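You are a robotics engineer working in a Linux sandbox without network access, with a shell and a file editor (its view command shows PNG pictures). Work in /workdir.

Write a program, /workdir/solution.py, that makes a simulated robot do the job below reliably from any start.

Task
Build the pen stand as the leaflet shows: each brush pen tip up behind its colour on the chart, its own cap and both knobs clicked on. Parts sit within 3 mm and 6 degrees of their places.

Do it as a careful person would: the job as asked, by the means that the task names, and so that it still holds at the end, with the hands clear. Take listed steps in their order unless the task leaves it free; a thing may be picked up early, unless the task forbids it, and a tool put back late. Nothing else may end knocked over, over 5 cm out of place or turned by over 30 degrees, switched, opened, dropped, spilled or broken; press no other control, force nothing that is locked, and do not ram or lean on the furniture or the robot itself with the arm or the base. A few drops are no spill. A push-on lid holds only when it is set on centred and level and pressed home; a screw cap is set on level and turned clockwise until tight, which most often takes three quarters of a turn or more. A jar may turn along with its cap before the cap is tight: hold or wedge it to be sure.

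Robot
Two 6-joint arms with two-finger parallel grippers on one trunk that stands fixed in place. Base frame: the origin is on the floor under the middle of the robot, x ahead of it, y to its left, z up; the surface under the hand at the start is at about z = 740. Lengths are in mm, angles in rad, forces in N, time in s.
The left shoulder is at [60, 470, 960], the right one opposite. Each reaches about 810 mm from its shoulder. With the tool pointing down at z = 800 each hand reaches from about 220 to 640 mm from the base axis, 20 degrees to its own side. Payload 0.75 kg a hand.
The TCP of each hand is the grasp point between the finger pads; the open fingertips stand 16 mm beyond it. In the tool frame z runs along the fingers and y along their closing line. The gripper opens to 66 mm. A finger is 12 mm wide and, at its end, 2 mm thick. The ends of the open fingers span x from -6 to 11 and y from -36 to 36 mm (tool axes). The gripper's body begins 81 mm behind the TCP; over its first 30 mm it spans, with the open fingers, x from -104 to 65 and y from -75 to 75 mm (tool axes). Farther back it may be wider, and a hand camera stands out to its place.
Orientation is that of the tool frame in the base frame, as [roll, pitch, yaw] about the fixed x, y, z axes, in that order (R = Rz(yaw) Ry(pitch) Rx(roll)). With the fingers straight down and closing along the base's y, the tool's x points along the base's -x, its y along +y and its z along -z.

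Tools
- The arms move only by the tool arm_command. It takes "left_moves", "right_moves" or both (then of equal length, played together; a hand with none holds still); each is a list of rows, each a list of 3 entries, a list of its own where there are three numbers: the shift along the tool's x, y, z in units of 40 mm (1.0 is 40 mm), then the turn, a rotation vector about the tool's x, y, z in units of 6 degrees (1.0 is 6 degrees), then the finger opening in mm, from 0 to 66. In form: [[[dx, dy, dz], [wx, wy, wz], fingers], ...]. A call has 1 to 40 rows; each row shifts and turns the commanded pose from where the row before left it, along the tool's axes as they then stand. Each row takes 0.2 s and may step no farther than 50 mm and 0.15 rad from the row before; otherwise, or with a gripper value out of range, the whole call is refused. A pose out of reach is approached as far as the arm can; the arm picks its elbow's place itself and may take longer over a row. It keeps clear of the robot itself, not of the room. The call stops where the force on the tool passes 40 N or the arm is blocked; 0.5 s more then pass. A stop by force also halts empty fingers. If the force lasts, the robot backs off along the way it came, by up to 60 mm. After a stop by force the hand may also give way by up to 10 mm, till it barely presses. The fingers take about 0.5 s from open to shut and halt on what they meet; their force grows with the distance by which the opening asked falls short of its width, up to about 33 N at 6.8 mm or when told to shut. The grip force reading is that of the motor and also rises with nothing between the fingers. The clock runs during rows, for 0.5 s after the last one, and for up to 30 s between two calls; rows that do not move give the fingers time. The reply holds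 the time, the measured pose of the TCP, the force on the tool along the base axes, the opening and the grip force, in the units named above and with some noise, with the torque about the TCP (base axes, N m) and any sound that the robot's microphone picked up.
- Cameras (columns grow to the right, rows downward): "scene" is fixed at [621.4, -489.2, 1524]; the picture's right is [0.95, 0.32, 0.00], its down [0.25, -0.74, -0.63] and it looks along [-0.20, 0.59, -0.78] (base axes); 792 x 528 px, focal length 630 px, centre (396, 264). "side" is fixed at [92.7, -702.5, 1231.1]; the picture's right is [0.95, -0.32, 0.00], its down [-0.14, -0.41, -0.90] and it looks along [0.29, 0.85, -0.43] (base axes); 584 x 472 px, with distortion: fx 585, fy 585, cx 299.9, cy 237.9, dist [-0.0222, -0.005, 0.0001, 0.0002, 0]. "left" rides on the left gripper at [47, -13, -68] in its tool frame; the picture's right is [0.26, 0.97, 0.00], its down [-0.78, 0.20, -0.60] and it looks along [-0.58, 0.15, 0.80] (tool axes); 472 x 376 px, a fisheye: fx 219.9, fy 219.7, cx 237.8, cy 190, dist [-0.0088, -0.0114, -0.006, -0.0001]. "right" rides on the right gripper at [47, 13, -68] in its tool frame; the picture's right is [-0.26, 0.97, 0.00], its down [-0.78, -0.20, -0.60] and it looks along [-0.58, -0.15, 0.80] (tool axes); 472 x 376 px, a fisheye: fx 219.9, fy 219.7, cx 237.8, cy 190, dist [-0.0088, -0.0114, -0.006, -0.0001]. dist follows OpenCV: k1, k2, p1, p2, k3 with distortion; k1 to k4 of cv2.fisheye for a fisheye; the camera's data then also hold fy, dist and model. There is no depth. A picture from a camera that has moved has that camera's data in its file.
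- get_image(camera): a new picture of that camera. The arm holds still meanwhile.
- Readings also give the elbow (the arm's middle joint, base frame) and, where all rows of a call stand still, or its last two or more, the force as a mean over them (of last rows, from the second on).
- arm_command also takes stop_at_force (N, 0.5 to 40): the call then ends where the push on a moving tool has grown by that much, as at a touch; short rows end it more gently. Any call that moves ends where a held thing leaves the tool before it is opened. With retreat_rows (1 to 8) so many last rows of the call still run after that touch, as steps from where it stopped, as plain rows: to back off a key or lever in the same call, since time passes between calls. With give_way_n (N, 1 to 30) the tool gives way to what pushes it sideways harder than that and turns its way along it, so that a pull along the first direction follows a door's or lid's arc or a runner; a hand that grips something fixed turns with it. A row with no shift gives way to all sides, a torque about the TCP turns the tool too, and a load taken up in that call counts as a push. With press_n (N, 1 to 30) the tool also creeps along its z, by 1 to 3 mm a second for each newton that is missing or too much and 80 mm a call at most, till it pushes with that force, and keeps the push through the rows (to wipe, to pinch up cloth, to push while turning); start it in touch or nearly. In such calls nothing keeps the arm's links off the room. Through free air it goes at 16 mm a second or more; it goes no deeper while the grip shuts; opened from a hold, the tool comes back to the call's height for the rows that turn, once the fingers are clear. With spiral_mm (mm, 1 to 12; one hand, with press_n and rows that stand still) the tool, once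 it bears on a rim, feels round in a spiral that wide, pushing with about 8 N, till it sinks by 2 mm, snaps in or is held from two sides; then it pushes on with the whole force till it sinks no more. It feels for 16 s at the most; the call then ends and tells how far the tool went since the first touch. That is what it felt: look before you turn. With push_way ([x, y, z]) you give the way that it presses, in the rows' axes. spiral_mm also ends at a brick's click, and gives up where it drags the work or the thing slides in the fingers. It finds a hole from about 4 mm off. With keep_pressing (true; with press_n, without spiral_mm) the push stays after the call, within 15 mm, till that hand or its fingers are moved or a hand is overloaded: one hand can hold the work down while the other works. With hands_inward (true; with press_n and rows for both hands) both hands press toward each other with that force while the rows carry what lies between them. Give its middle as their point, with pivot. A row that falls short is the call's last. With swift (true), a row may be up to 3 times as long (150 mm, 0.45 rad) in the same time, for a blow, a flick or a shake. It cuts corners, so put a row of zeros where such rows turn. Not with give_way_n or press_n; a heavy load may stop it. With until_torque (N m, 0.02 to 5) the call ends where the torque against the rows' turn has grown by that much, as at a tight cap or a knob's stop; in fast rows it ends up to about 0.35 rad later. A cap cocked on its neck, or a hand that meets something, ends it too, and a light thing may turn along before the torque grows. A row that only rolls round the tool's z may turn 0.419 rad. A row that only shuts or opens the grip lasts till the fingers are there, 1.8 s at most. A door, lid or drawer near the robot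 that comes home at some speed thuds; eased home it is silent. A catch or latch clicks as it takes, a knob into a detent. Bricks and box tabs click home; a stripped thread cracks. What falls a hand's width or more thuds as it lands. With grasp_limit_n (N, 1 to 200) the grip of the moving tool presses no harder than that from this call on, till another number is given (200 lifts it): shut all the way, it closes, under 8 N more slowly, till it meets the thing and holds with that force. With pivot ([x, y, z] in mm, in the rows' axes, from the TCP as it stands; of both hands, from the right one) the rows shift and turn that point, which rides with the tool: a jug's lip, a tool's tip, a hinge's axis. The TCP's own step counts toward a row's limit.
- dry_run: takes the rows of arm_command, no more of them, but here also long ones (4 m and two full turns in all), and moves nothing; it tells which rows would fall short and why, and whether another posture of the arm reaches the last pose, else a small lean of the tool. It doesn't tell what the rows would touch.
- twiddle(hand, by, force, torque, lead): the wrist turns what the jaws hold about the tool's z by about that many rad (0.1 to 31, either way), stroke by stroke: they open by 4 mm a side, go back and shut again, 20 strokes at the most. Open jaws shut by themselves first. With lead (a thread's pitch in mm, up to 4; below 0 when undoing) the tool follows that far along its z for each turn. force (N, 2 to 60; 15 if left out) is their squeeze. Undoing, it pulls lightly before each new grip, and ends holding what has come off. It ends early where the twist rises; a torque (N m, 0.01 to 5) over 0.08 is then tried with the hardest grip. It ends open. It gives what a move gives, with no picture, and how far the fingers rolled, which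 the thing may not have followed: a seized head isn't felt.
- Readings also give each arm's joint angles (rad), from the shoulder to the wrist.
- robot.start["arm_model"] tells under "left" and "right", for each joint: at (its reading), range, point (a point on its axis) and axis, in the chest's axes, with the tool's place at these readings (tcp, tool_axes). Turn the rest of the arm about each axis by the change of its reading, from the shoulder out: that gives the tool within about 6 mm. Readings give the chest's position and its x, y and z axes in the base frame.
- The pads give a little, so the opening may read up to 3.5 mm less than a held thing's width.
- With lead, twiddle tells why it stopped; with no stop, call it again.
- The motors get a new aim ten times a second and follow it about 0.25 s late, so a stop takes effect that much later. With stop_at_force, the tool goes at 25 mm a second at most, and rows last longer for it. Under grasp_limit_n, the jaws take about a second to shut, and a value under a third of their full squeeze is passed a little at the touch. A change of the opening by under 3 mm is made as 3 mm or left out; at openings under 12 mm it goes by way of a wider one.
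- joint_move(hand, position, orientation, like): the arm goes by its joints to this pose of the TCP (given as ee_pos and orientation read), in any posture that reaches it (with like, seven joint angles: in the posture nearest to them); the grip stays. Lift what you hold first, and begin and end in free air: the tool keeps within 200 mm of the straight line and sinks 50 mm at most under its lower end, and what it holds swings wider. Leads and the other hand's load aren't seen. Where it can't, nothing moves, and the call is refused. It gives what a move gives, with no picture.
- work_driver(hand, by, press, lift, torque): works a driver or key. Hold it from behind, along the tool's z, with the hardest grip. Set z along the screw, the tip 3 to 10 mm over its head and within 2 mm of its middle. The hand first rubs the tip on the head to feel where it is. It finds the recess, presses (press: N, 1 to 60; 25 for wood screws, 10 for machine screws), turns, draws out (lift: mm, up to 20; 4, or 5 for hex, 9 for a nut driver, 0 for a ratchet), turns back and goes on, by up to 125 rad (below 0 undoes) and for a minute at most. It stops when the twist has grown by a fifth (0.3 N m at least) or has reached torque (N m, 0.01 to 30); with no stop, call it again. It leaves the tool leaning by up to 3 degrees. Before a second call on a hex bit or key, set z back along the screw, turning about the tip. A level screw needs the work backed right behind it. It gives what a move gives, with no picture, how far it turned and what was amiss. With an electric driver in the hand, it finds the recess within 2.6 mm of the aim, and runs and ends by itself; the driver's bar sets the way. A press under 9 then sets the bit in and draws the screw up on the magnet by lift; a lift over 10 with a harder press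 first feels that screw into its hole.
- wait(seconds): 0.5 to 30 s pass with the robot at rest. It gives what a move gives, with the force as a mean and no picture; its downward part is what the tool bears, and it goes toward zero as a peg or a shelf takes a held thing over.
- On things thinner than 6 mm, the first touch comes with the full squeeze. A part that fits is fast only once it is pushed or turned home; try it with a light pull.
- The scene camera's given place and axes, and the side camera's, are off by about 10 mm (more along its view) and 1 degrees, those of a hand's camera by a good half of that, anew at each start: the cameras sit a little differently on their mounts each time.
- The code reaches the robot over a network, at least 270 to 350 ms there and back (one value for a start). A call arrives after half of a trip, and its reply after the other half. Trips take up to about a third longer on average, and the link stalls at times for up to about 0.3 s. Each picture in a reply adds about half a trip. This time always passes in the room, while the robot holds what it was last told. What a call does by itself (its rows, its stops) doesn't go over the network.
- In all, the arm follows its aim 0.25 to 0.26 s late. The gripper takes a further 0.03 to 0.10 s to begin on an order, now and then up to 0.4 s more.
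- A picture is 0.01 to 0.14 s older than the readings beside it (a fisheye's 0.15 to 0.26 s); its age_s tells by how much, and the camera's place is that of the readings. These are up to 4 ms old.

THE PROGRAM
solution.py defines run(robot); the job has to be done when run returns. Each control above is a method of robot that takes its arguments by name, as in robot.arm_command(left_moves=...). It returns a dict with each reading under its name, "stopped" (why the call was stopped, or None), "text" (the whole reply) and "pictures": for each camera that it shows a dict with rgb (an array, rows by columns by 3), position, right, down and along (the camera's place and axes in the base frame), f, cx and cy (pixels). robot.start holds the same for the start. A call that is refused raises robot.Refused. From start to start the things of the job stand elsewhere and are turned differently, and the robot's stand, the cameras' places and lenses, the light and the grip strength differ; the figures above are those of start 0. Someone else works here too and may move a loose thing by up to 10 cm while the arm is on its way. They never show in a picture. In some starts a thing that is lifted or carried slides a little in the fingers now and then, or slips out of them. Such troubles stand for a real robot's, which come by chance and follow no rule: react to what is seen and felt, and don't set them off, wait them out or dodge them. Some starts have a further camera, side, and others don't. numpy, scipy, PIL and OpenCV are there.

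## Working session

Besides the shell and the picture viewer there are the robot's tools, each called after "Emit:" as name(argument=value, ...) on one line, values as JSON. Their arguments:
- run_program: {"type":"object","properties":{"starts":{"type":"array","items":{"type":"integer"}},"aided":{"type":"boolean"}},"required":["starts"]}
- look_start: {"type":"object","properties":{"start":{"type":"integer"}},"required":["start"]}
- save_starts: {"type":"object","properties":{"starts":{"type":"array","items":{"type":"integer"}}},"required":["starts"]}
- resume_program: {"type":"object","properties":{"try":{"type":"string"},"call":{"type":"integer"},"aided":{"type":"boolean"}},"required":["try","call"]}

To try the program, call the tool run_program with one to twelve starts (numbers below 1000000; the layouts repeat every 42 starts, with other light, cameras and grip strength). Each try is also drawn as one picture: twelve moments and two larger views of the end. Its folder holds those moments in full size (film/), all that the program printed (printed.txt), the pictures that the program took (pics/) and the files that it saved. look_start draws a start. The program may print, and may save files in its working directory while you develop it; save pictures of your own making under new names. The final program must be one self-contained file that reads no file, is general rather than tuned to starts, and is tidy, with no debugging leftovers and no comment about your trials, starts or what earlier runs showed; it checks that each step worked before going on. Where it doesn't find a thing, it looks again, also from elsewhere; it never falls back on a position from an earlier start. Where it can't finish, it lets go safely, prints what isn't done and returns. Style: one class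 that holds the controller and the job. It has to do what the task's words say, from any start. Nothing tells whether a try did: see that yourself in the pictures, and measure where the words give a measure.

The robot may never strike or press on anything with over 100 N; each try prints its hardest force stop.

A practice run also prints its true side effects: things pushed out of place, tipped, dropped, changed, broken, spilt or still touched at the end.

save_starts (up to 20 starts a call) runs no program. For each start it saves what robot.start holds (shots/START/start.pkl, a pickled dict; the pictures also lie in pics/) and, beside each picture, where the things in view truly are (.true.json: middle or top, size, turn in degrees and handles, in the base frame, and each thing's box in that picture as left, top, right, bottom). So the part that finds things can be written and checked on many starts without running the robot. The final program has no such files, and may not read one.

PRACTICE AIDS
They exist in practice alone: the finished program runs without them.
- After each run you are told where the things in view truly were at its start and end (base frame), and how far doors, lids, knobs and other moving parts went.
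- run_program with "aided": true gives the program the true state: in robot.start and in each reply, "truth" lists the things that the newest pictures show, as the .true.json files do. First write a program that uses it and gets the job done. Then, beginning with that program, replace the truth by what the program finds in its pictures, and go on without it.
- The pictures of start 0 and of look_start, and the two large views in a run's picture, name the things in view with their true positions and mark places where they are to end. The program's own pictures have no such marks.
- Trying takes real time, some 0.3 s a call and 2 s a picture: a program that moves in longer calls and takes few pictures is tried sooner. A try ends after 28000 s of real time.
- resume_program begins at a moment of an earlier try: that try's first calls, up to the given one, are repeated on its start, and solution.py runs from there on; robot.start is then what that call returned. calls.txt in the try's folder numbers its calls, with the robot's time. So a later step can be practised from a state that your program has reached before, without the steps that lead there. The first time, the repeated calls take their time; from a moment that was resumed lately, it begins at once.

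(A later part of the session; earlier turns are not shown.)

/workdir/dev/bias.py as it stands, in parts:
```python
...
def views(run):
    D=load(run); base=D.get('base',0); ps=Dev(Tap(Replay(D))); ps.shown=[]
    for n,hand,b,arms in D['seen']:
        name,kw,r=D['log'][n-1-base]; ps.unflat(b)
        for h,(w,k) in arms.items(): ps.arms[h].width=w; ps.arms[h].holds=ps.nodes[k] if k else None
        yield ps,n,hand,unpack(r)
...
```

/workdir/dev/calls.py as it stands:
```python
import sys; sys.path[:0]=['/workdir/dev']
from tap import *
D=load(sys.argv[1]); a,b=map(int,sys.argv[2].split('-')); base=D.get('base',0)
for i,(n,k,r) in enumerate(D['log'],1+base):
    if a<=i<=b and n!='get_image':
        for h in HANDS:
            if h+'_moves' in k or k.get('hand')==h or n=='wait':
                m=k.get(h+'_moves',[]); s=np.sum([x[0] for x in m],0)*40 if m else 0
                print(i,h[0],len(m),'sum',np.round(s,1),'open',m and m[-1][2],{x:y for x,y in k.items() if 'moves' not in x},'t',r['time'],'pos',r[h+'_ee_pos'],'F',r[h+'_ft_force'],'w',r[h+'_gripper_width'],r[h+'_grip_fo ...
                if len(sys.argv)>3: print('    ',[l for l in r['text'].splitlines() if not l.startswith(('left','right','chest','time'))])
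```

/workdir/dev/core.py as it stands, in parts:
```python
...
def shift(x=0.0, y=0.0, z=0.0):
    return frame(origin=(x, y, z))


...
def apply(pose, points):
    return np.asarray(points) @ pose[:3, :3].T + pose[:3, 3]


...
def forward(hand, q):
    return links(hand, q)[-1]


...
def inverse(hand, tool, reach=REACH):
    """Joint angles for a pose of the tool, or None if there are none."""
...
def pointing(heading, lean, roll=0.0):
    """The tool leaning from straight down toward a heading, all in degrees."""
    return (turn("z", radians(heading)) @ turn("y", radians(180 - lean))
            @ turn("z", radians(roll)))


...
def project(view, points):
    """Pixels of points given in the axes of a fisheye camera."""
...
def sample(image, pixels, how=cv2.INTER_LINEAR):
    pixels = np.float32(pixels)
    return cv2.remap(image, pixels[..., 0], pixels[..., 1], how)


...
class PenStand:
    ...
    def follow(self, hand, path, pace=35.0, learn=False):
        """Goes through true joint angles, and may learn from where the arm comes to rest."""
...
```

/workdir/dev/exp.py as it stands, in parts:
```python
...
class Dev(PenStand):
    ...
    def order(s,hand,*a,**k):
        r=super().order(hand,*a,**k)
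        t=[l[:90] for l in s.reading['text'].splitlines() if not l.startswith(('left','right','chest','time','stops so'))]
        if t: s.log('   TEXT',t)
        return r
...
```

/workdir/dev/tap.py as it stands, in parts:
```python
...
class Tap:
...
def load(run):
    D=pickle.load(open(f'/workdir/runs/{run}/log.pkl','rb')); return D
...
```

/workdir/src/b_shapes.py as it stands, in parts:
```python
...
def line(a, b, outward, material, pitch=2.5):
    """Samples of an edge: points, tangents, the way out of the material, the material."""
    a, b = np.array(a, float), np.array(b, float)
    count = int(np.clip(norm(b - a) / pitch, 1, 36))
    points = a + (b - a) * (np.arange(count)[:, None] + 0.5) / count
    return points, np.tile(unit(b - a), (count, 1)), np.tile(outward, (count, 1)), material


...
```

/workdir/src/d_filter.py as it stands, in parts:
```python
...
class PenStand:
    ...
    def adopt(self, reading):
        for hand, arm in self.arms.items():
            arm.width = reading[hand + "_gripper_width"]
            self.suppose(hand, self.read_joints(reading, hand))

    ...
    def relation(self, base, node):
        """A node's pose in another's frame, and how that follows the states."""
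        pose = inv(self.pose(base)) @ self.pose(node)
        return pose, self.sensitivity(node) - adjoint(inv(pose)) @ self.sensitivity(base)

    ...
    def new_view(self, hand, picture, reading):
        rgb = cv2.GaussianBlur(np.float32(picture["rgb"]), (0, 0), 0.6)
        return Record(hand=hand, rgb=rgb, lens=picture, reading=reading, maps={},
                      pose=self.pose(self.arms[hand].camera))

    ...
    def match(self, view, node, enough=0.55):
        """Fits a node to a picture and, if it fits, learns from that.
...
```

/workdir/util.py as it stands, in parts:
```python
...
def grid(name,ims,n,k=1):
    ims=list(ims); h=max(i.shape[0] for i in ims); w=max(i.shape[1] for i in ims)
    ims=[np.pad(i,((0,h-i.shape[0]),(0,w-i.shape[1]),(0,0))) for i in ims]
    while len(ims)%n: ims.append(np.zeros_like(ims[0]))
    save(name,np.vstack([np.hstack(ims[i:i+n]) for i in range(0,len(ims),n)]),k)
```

View /workdir/v/a.png

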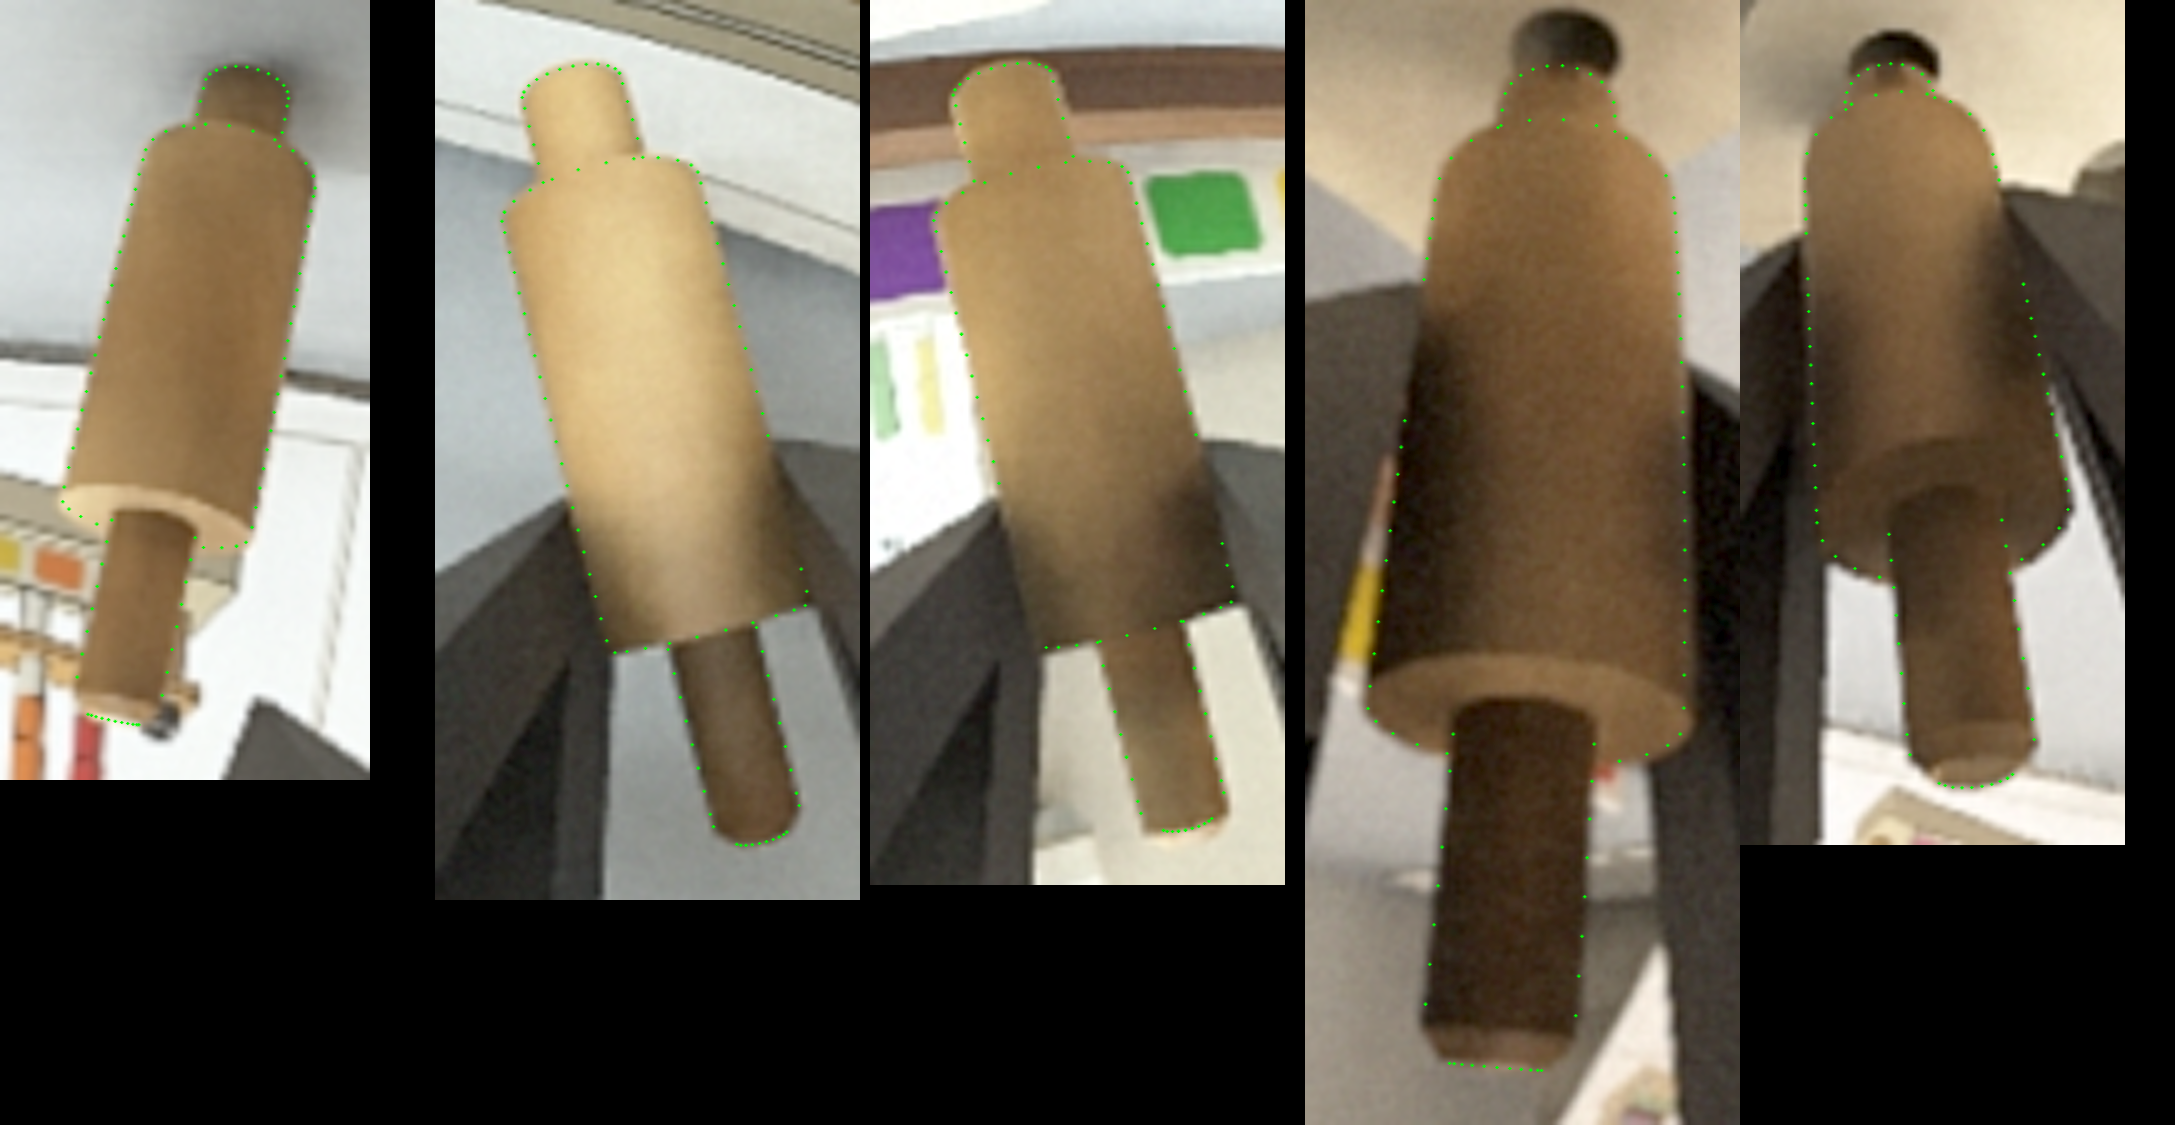

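```bash
cd /workdir; cat > dev/rep.py <<'E'
from exp import *
def go(robot):
    tap=Tap(robot); ps=Dev(tap); ps.shown=[]; ps.seen=[]
    h='left'; arm=ps.arms[h]; T=shift(480,190,900)@pointing(-30,25)
    ps.follow(h,[inverse(h,T)]); out=open('rep.txt','w')
    def step(tag,d,rows=2):
        a=inverse(h,shift(*d)@forward(h,arm.aim),700); q=arm.q; old=arm.aim
        ps.order(h,list(np.linspace(old,a,rows+1)[1:]))
        print(tag,'moved',(forward(h,arm.q)-forward(h,q))[:3,3].round(1),'at',(forward(h,arm.q)-T)[:3,3].round(1),'daim',np.degrees(a-old).round(2),'lag',np.degrees(arm.q-a).round(2),file=out)
    step('A',(0,0,-15))
    for k in range(4): step('A1',(0,0,-1))
    for k in range(3): step('A3',(0,0,-3))
    for k in range(3): step('up',(0,0,20)); step('dn',(0,0,-20))
    for k in range(2): step('up',(0,0,20)); step('slow',(0,0,-20),10)
    for k in range(7): step('t+',(.3,.4,0))
    for k in range(7): step('t-',(-.3,-.4,0))
    q=arm.q; ps.adopt(robot.wait(seconds=5)); print('wait',(forward(h,arm.q)-forward(h,q))[:3,3],file=out)
E
cat > solution.py <<'E'
import sys; sys.path[:0]=['/workdir/dev']
from rep import *
def run(robot): go(robot)
E
```

```text
(no output)
```

Emit:
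run_program(starts=[27], aided=true)

```text
start 27: the program ran to its end; ended at 52 s after 34 calls; force stops 0; side effects: none; picture: runs/020_start27/film.png
truly, at the start (base frame, mm): pen stand foot middle [462.0, 62.0, 752.0], turned -89.0 degrees; pillar middle [557.0, 8.0, 776.0], turned 56.0 degrees; pillar middle [500.0, -156.0, 776.0], turned -175.0 degrees; pen deck middle [363.0, -146.0, 756.0], turned -95.0 degrees; colour chart middle [559.0, 221.0, 765.0], turned -93.0 degrees; red brush pen middle [305.0, 132.0, 759.0], turned -85.0 degrees; orange brush pen middle [296.0, 240.0, 759.0], turned -85.0 degrees; yellow brush pen middle [312.0, 59.0, 759.0], turned -85.0 degrees; green brush pen middle [299.0, 204.0, 759.0], turned -85.0 degrees; blue brush pen middle [293.0, 274.0, 759.0], turned -85.0 degrees; purple brush pen middle [309.0, 95.0, 759.0], turned -85.0 degrees; pink brush pen middle [302.0, 167.0, 759.0], turned -85.0 degrees; pillar knob middle [488.0, -225.0, 765.0], turned -85.0 degrees; pillar knob middle [494.0, -285.0, 765.0], turned -85.0 degrees; red brush pen cap middle [250.0, -84.0, 768.0], turned -83.0 degrees; orange brush pen cap middle [265.0, -203.0, 768.0], turned -83.0 degrees
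truly, at the end (base frame, mm): pen stand foot middle [462.0, 62.0, 752.0], turned -89.0 degrees; pillar middle [557.0, 8.0, 776.0], turned 56.0 degrees; pillar middle [500.0, -156.0, 776.0], turned -175.0 degrees; pen deck middle [363.0, -146.0, 756.0], turned -95.0 degrees; colour chart middle [559.0, 221.0, 765.0], turned -93.0 degrees; red brush pen middle [305.0, 132.0, 759.0], turned -85.0 degrees; orange brush pen middle [296.0, 240.0, 759.0], turned -85.0 degrees; yellow brush pen middle [312.0, 59.0, 759.0], turned -85.0 degrees; green brush pen middle [299.0, 204.0, 759.0], turned -85.0 degrees; blue brush pen middle [293.0, 274.0, 759.0], turned -85.0 degrees; purple brush pen middle [309.0, 95.0, 759.0], turned -85.0 degrees; pink brush pen middle [302.0, 167.0, 759.0], turned -85.0 degrees; pillar knob middle [488.0, -225.0, 765.0], turned -85.0 degrees; pillar knob middle [494.0, -285.0, 765.0], turned -85.0 degrees; red brush pen cap middle [250.0, -84.0, 768.0], turned -83.0 degrees; orange brush pen cap middle [265.0, -203.0, 768.0], turned -83.0 degrees
```

```bash
cd /workdir; cat runs/020_start27/rep.txt
```

```text
A moved [ -0.5  -0.1 -14.7] at [ -1.5   0.4 -15.6] daim [ 0.    1.41  1.03 -0.2  -2.43  0.25] lag [ 0.15 -0.3  -0.37  0.28  0.83 -0.35]
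A1 moved [-0.1  0.2 -2.7] at [ -1.5   0.6 -18.3] daim [ 0.    0.1   0.06 -0.01 -0.16  0.02] lag [ 0.15 -0.09 -0.4   0.23  0.85 -0.31]
A1 moved [ 0.   0.  -0.4] at [ -1.5   0.6 -18.7] daim [ 0.    0.1   0.06 -0.01 -0.16  0.02] lag [ 0.15 -0.14 -0.46  0.24  0.98 -0.33]
A1 moved [ 0.3 -0.2 -1. ] at [ -1.3   0.4 -19.7] daim [ 0.    0.1   0.06 -0.01 -0.16  0.02] lag [ 0.15 -0.12 -0.45  0.24  0.86 -0.34]
A1 moved [ 0.6  0.  -0.8] at [ -0.7   0.5 -20.6] daim [ 0.    0.1   0.06 -0.01 -0.16  0.02] lag [ 0.12 -0.1  -0.48  0.16  0.76 -0.28]
A3 moved [ 0.1 -0.5 -3.2] at [ -0.6  -0.1 -23.8] daim [ 0.    0.3   0.18 -0.05 -0.48  0.05] lag [ 0.16  0.01 -0.65  0.21  0.91 -0.38]
A3 moved [-0.6  0.5 -2.2] at [ -1.2   0.5 -26. ] daim [ 0.    0.3   0.18 -0.05 -0.48  0.06] lag [ 0.14 -0.2  -0.48  0.25  0.95 -0.44]
A3 moved [ 0.8 -0.4 -3.6] at [ -0.4   0.  -29.6] daim [ 0.    0.31  0.17 -0.05 -0.48  0.06] lag [ 0.13 -0.04 -0.58  0.26  0.8  -0.46]
up moved [-4.2  3.8  2.3] at [ -4.6   3.9 -27.3] daim [ 0.   -1.97 -1.24  0.29  3.21 -0.35] lag [ 0.09  1.48  0.3  -0.07  0.24 -0.05]
dn moved [ 3.6 -3.2 -2.9] at [ -1.1   0.7 -30.2] daim [ 0.    1.97  1.24 -0.29 -3.21  0.35] lag [ 0.11 -0.13 -0.31  0.25  0.6  -0.47]
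up moved [-4.2  3.5  2.9] at [ -5.3   4.2 -27.3] daim [ 0.   -1.97 -1.24  0.29  3.21 -0.35] lag [ 0.09  1.38  0.46  0.01  0.21 -0.33]
dn moved [ 4.6 -2.9 -2.9] at [ -0.7   1.3 -30.2] daim [-0.    1.97  1.24 -0.29 -3.21  0.35] lag [ 0.03 -0.11 -0.34  0.23  0.65 -0.42]
up moved [-3.5  2.8  1.5] at [ -4.2   4.1 -28.7] daim [ 0.   -1.97 -1.24  0.29  3.21 -0.35] lag [ 0.05  1.66  0.33 -0.08  0.03 -0.08]
dn moved [ 3.5 -2.9 -0.7] at [ -0.7   1.2 -29.4] daim [ 0.    1.97  1.24 -0.29 -3.21  0.35] lag [ 0.04 -0.19 -0.39  0.25  0.79 -0.44]
up moved [-3.9  3.2  2.2] at [ -4.6   4.4 -27.2] daim [ 0.   -1.97 -1.24  0.29  3.21 -0.35] lag [ 0.04  1.47  0.29 -0.04  0.35 -0.23]
slow moved [ 4.  -3.6 -2.5] at [ -0.5   0.8 -29.7] daim [ 0.    1.97  1.24 -0.29 -3.21  0.35] lag [ 0.06 -0.12 -0.42  0.25  0.7  -0.5 ]
up moved [-3.7  3.6  3.5] at [ -4.2   4.4 -26.2] daim [ 0.   -1.97 -1.24  0.29  3.21 -0.35] lag [ 0.02  1.38  0.23 -0.04  0.4  -0.16]
slow moved [ 4.6 -3.7 -4. ] at [  0.3   0.7 -30.2] daim [ 0.    1.97  1.24 -0.29 -3.21  0.35] lag [ 0.03  0.05 -0.59  0.19  0.7  -0.39]
t+ moved [-0.5  0.4 -0.9] at [ -0.2   1.1 -31.1] daim [-0.07  0.   -0.01  0.05 -0.   -0.11] lag [ 0.09  0.07 -0.48  0.14  0.69 -0.29]
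t+ moved [-0.1  0.2 -0.3] at [ -0.4   1.3 -31.4] daim [-0.07  0.   -0.01  0.05 -0.   -0.11] lag [ 0.16  0.09 -0.46  0.04  0.74 -0.16]
t+ moved [-0.1  0.1 -0.2] at [ -0.4   1.4 -31.6] daim [-0.07  0.   -0.01  0.05 -0.   -0.11] lag [ 0.23  0.1  -0.43 -0.01  0.72 -0.05]
t+ moved [-0.3 -0.  -0.3] at [ -0.7   1.4 -31.9] daim [-0.07  0.   -0.01  0.05 -0.   -0.11] lag [ 0.31  0.1  -0.38 -0.06  0.7   0.07]
t+ moved [ 1.1  1.5 -0.1] at [  0.4   3.  -32. ] daim [-0.07  0.   -0.01  0.05 -0.   -0.11] lag [ 0.13  0.1  -0.37  0.02  0.67 -0.25]
t+ moved [-0.4  0.2 -0.5] at [  0.    3.2 -32.5] daim [-0.07  0.   -0.01  0.05 -0.   -0.11] lag [ 0.2   0.12 -0.3  -0.02  0.69 -0.15]
t+ moved [ 0.5  1.2 -0.2] at [  0.5   4.4 -32.7] daim [-0.07  0.   -0.01  0.05 -0.   -0.11] lag [ 0.11  0.13 -0.29  0.    0.76 -0.27]
t- moved [ 0.   0.1 -0.2] at [  0.5   4.5 -32.9] daim [ 0.07 -0.    0.01 -0.05  0.    0.11] lag [ 0.02  0.15 -0.29  0.1   0.74 -0.42]
t- moved [ 0.  -0.  -0.1] at [  0.5   4.5 -33. ] daim [ 0.07 -0.    0.01 -0.05  0.    0.11] lag [-0.05  0.15 -0.26  0.18  0.66 -0.55]
t- moved [-0.   0.1 -0.2] at [  0.5   4.6 -33.2] daim [ 0.07 -0.    0.01 -0.05  0.    0.11] lag [-0.12  0.17 -0.25  0.2   0.65 -0.53]
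t- moved [-0.7 -0.5 -0. ] at [ -0.2   4.1 -33.2] daim [ 0.07 -0.    0.01 -0.05  0.    0.11] lag [-0.09  0.13 -0.18  0.2   0.62 -0.34]
t- moved [ 0.   0.  -0.1] at [ -0.2   4.1 -33.3] daim [ 0.07 -0.    0.01 -0.05  0.    0.11] lag [-0.14  0.14 -0.19  0.18  0.62 -0.43]
t- moved [-0.1 -0.  -0.1] at [ -0.3   4.1 -33.4] daim [ 0.07 -0.    0.01 -0.05  0.    0.11] lag [-0.2   0.15 -0.18  0.24  0.61 -0.53]
t- moved [-0.   0.  -0.1] at [ -0.3   4.1 -33.5] daim [ 0.07 -0.    0.01 -0.05  0.    0.11] lag [-0.27  0.16 -0.18  0.29  0.6  -0.64]
wait [ 0.06 -0.28 -0.23]
```

```bash
cd /workdir; OMP_NUM_THREADS=1 python3 dev/zoom.py knob 7 019_start24:121,127,131,140,161,177,187 019_start27:134,158,171
```

```text
(no output)
```

View /workdir/v/a.png

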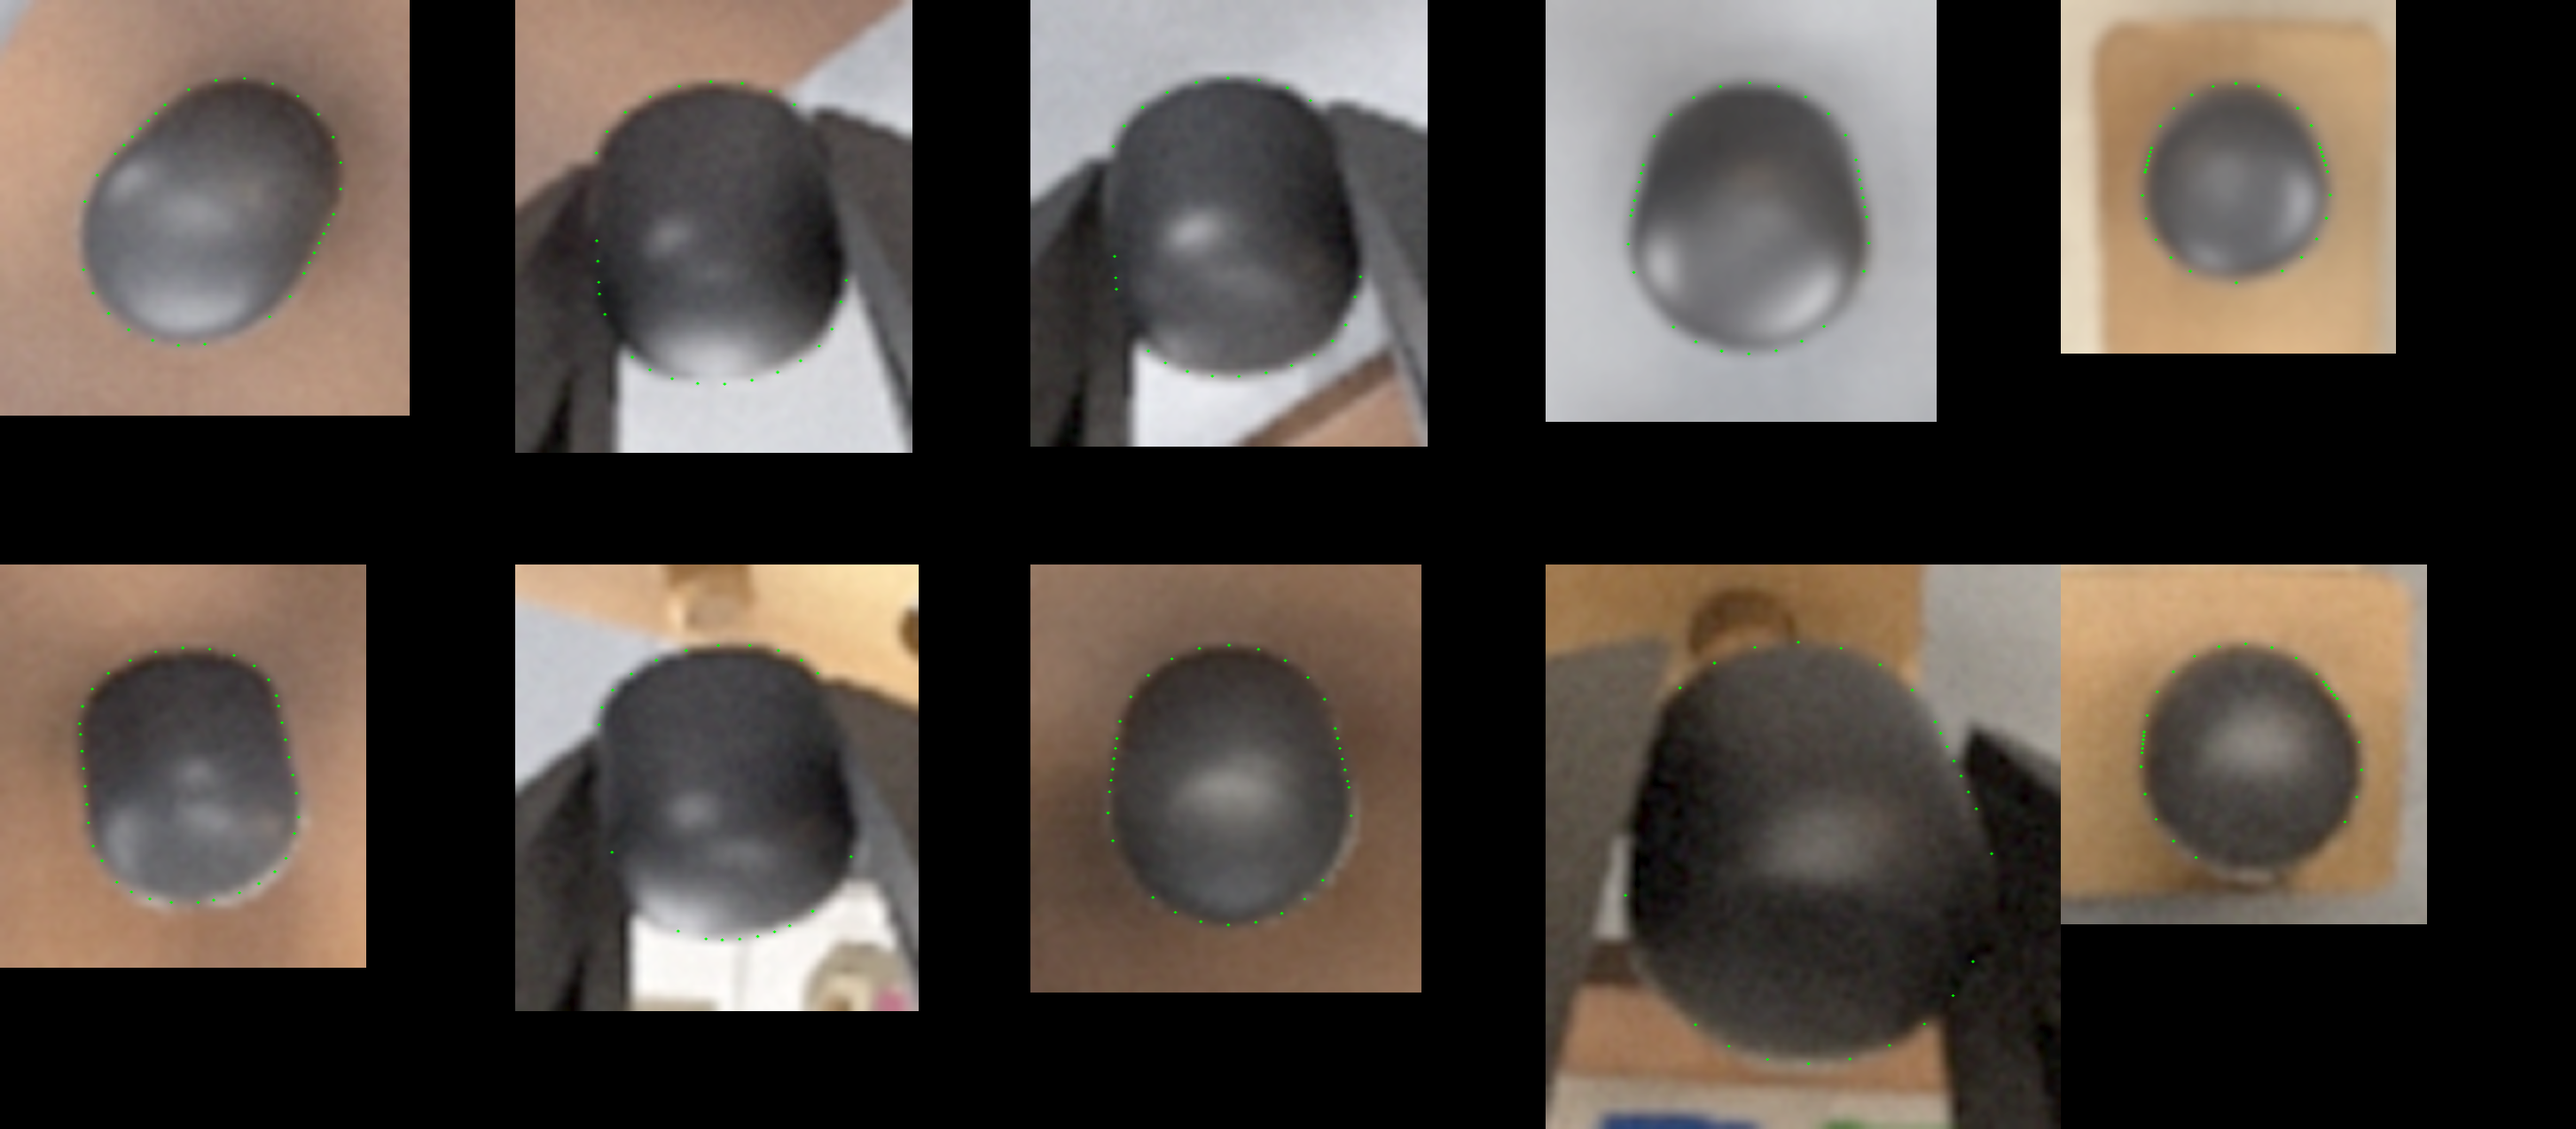

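```bash
cd /workdir; cat > /tmp/k.py <<'E'
import sys; sys.path[:0]=['/workdir/dev']
from bias import *
D=load('019_start27'); r=D['log'][176][2]; print({k:v for k,v in r.items() if k not in('text','truth','pictures') and not k.startswith(('left','right','chest'))})
ims=[]
for ps,n,hand,r in views('019_start27'):
    if n in (56,79,90,102,114):
        v=ps.new_view(hand,r['pictures'][hand],r); ps.match(v,ps.foot); P,_=ps.relation(ps.arms[hand].camera,ps.foot)
        for x0 in (-135,95):
            X=np.stack(np.meshgrid(np.arange(x0,x0+40,.1),np.arange(-36,-16,.1),0.0),-1)[:,:,0]
            im=sample(v.lens['rgb'],project(v,apply(P,X)),cv2.INTER_CUBIC).copy()
            for x in (-116,-112,112,116):
                u=int((x-x0)*10); cv2.line(im,(u,0),(u,60),(255,0,0),1)
            for y in (-27.8,-24.2): cv2.line(im,(0 if x0<0 else 300,int((y+36)*10)),(100 if x0<0 else 400,int((y+36)*10)),(0,0,255),1)
            ims.append(im)
util.grid('a',ims,4)
E
OMP_NUM_THREADS=1 python3 /tmp/k.py; python3 dev/calls.py 019_start9 46-50 | cut -c1-200
```

```text
{'stopped': None, 'time': 352.1, 'heard': 'snap'}
46 l 4 sum [11.   1.5 29.7] open 24 {} t 122.0 pos [633.4, 17.9, 821.4] F [-5.2, 5.3, 1.9] w 23.9 0.0 
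48 l 5 sum [ 5.8  0.4 19.3] open 24 {} t 124.5 pos [644.6, 13.3, 805.7] F [-6.6, 5.8, 2.8] w 23.9 0.0 
49 l 4 sum [ 0. -0.  0.] open 0.0 {'grasp_limit_n': 200} t 126.5 pos [645.1, 12.9, 806.1] F [-1.1, 1.0, 3.1] w 1.2 26.2 
50 l 4 sum [ 0. -0.  0.] open 18.0 {'grasp_limit_n': 200} t 128.3 pos [645.8, 13.6, 805.5] F [-5.8, 6.1, 1.8] w 18.2 0.1 
```

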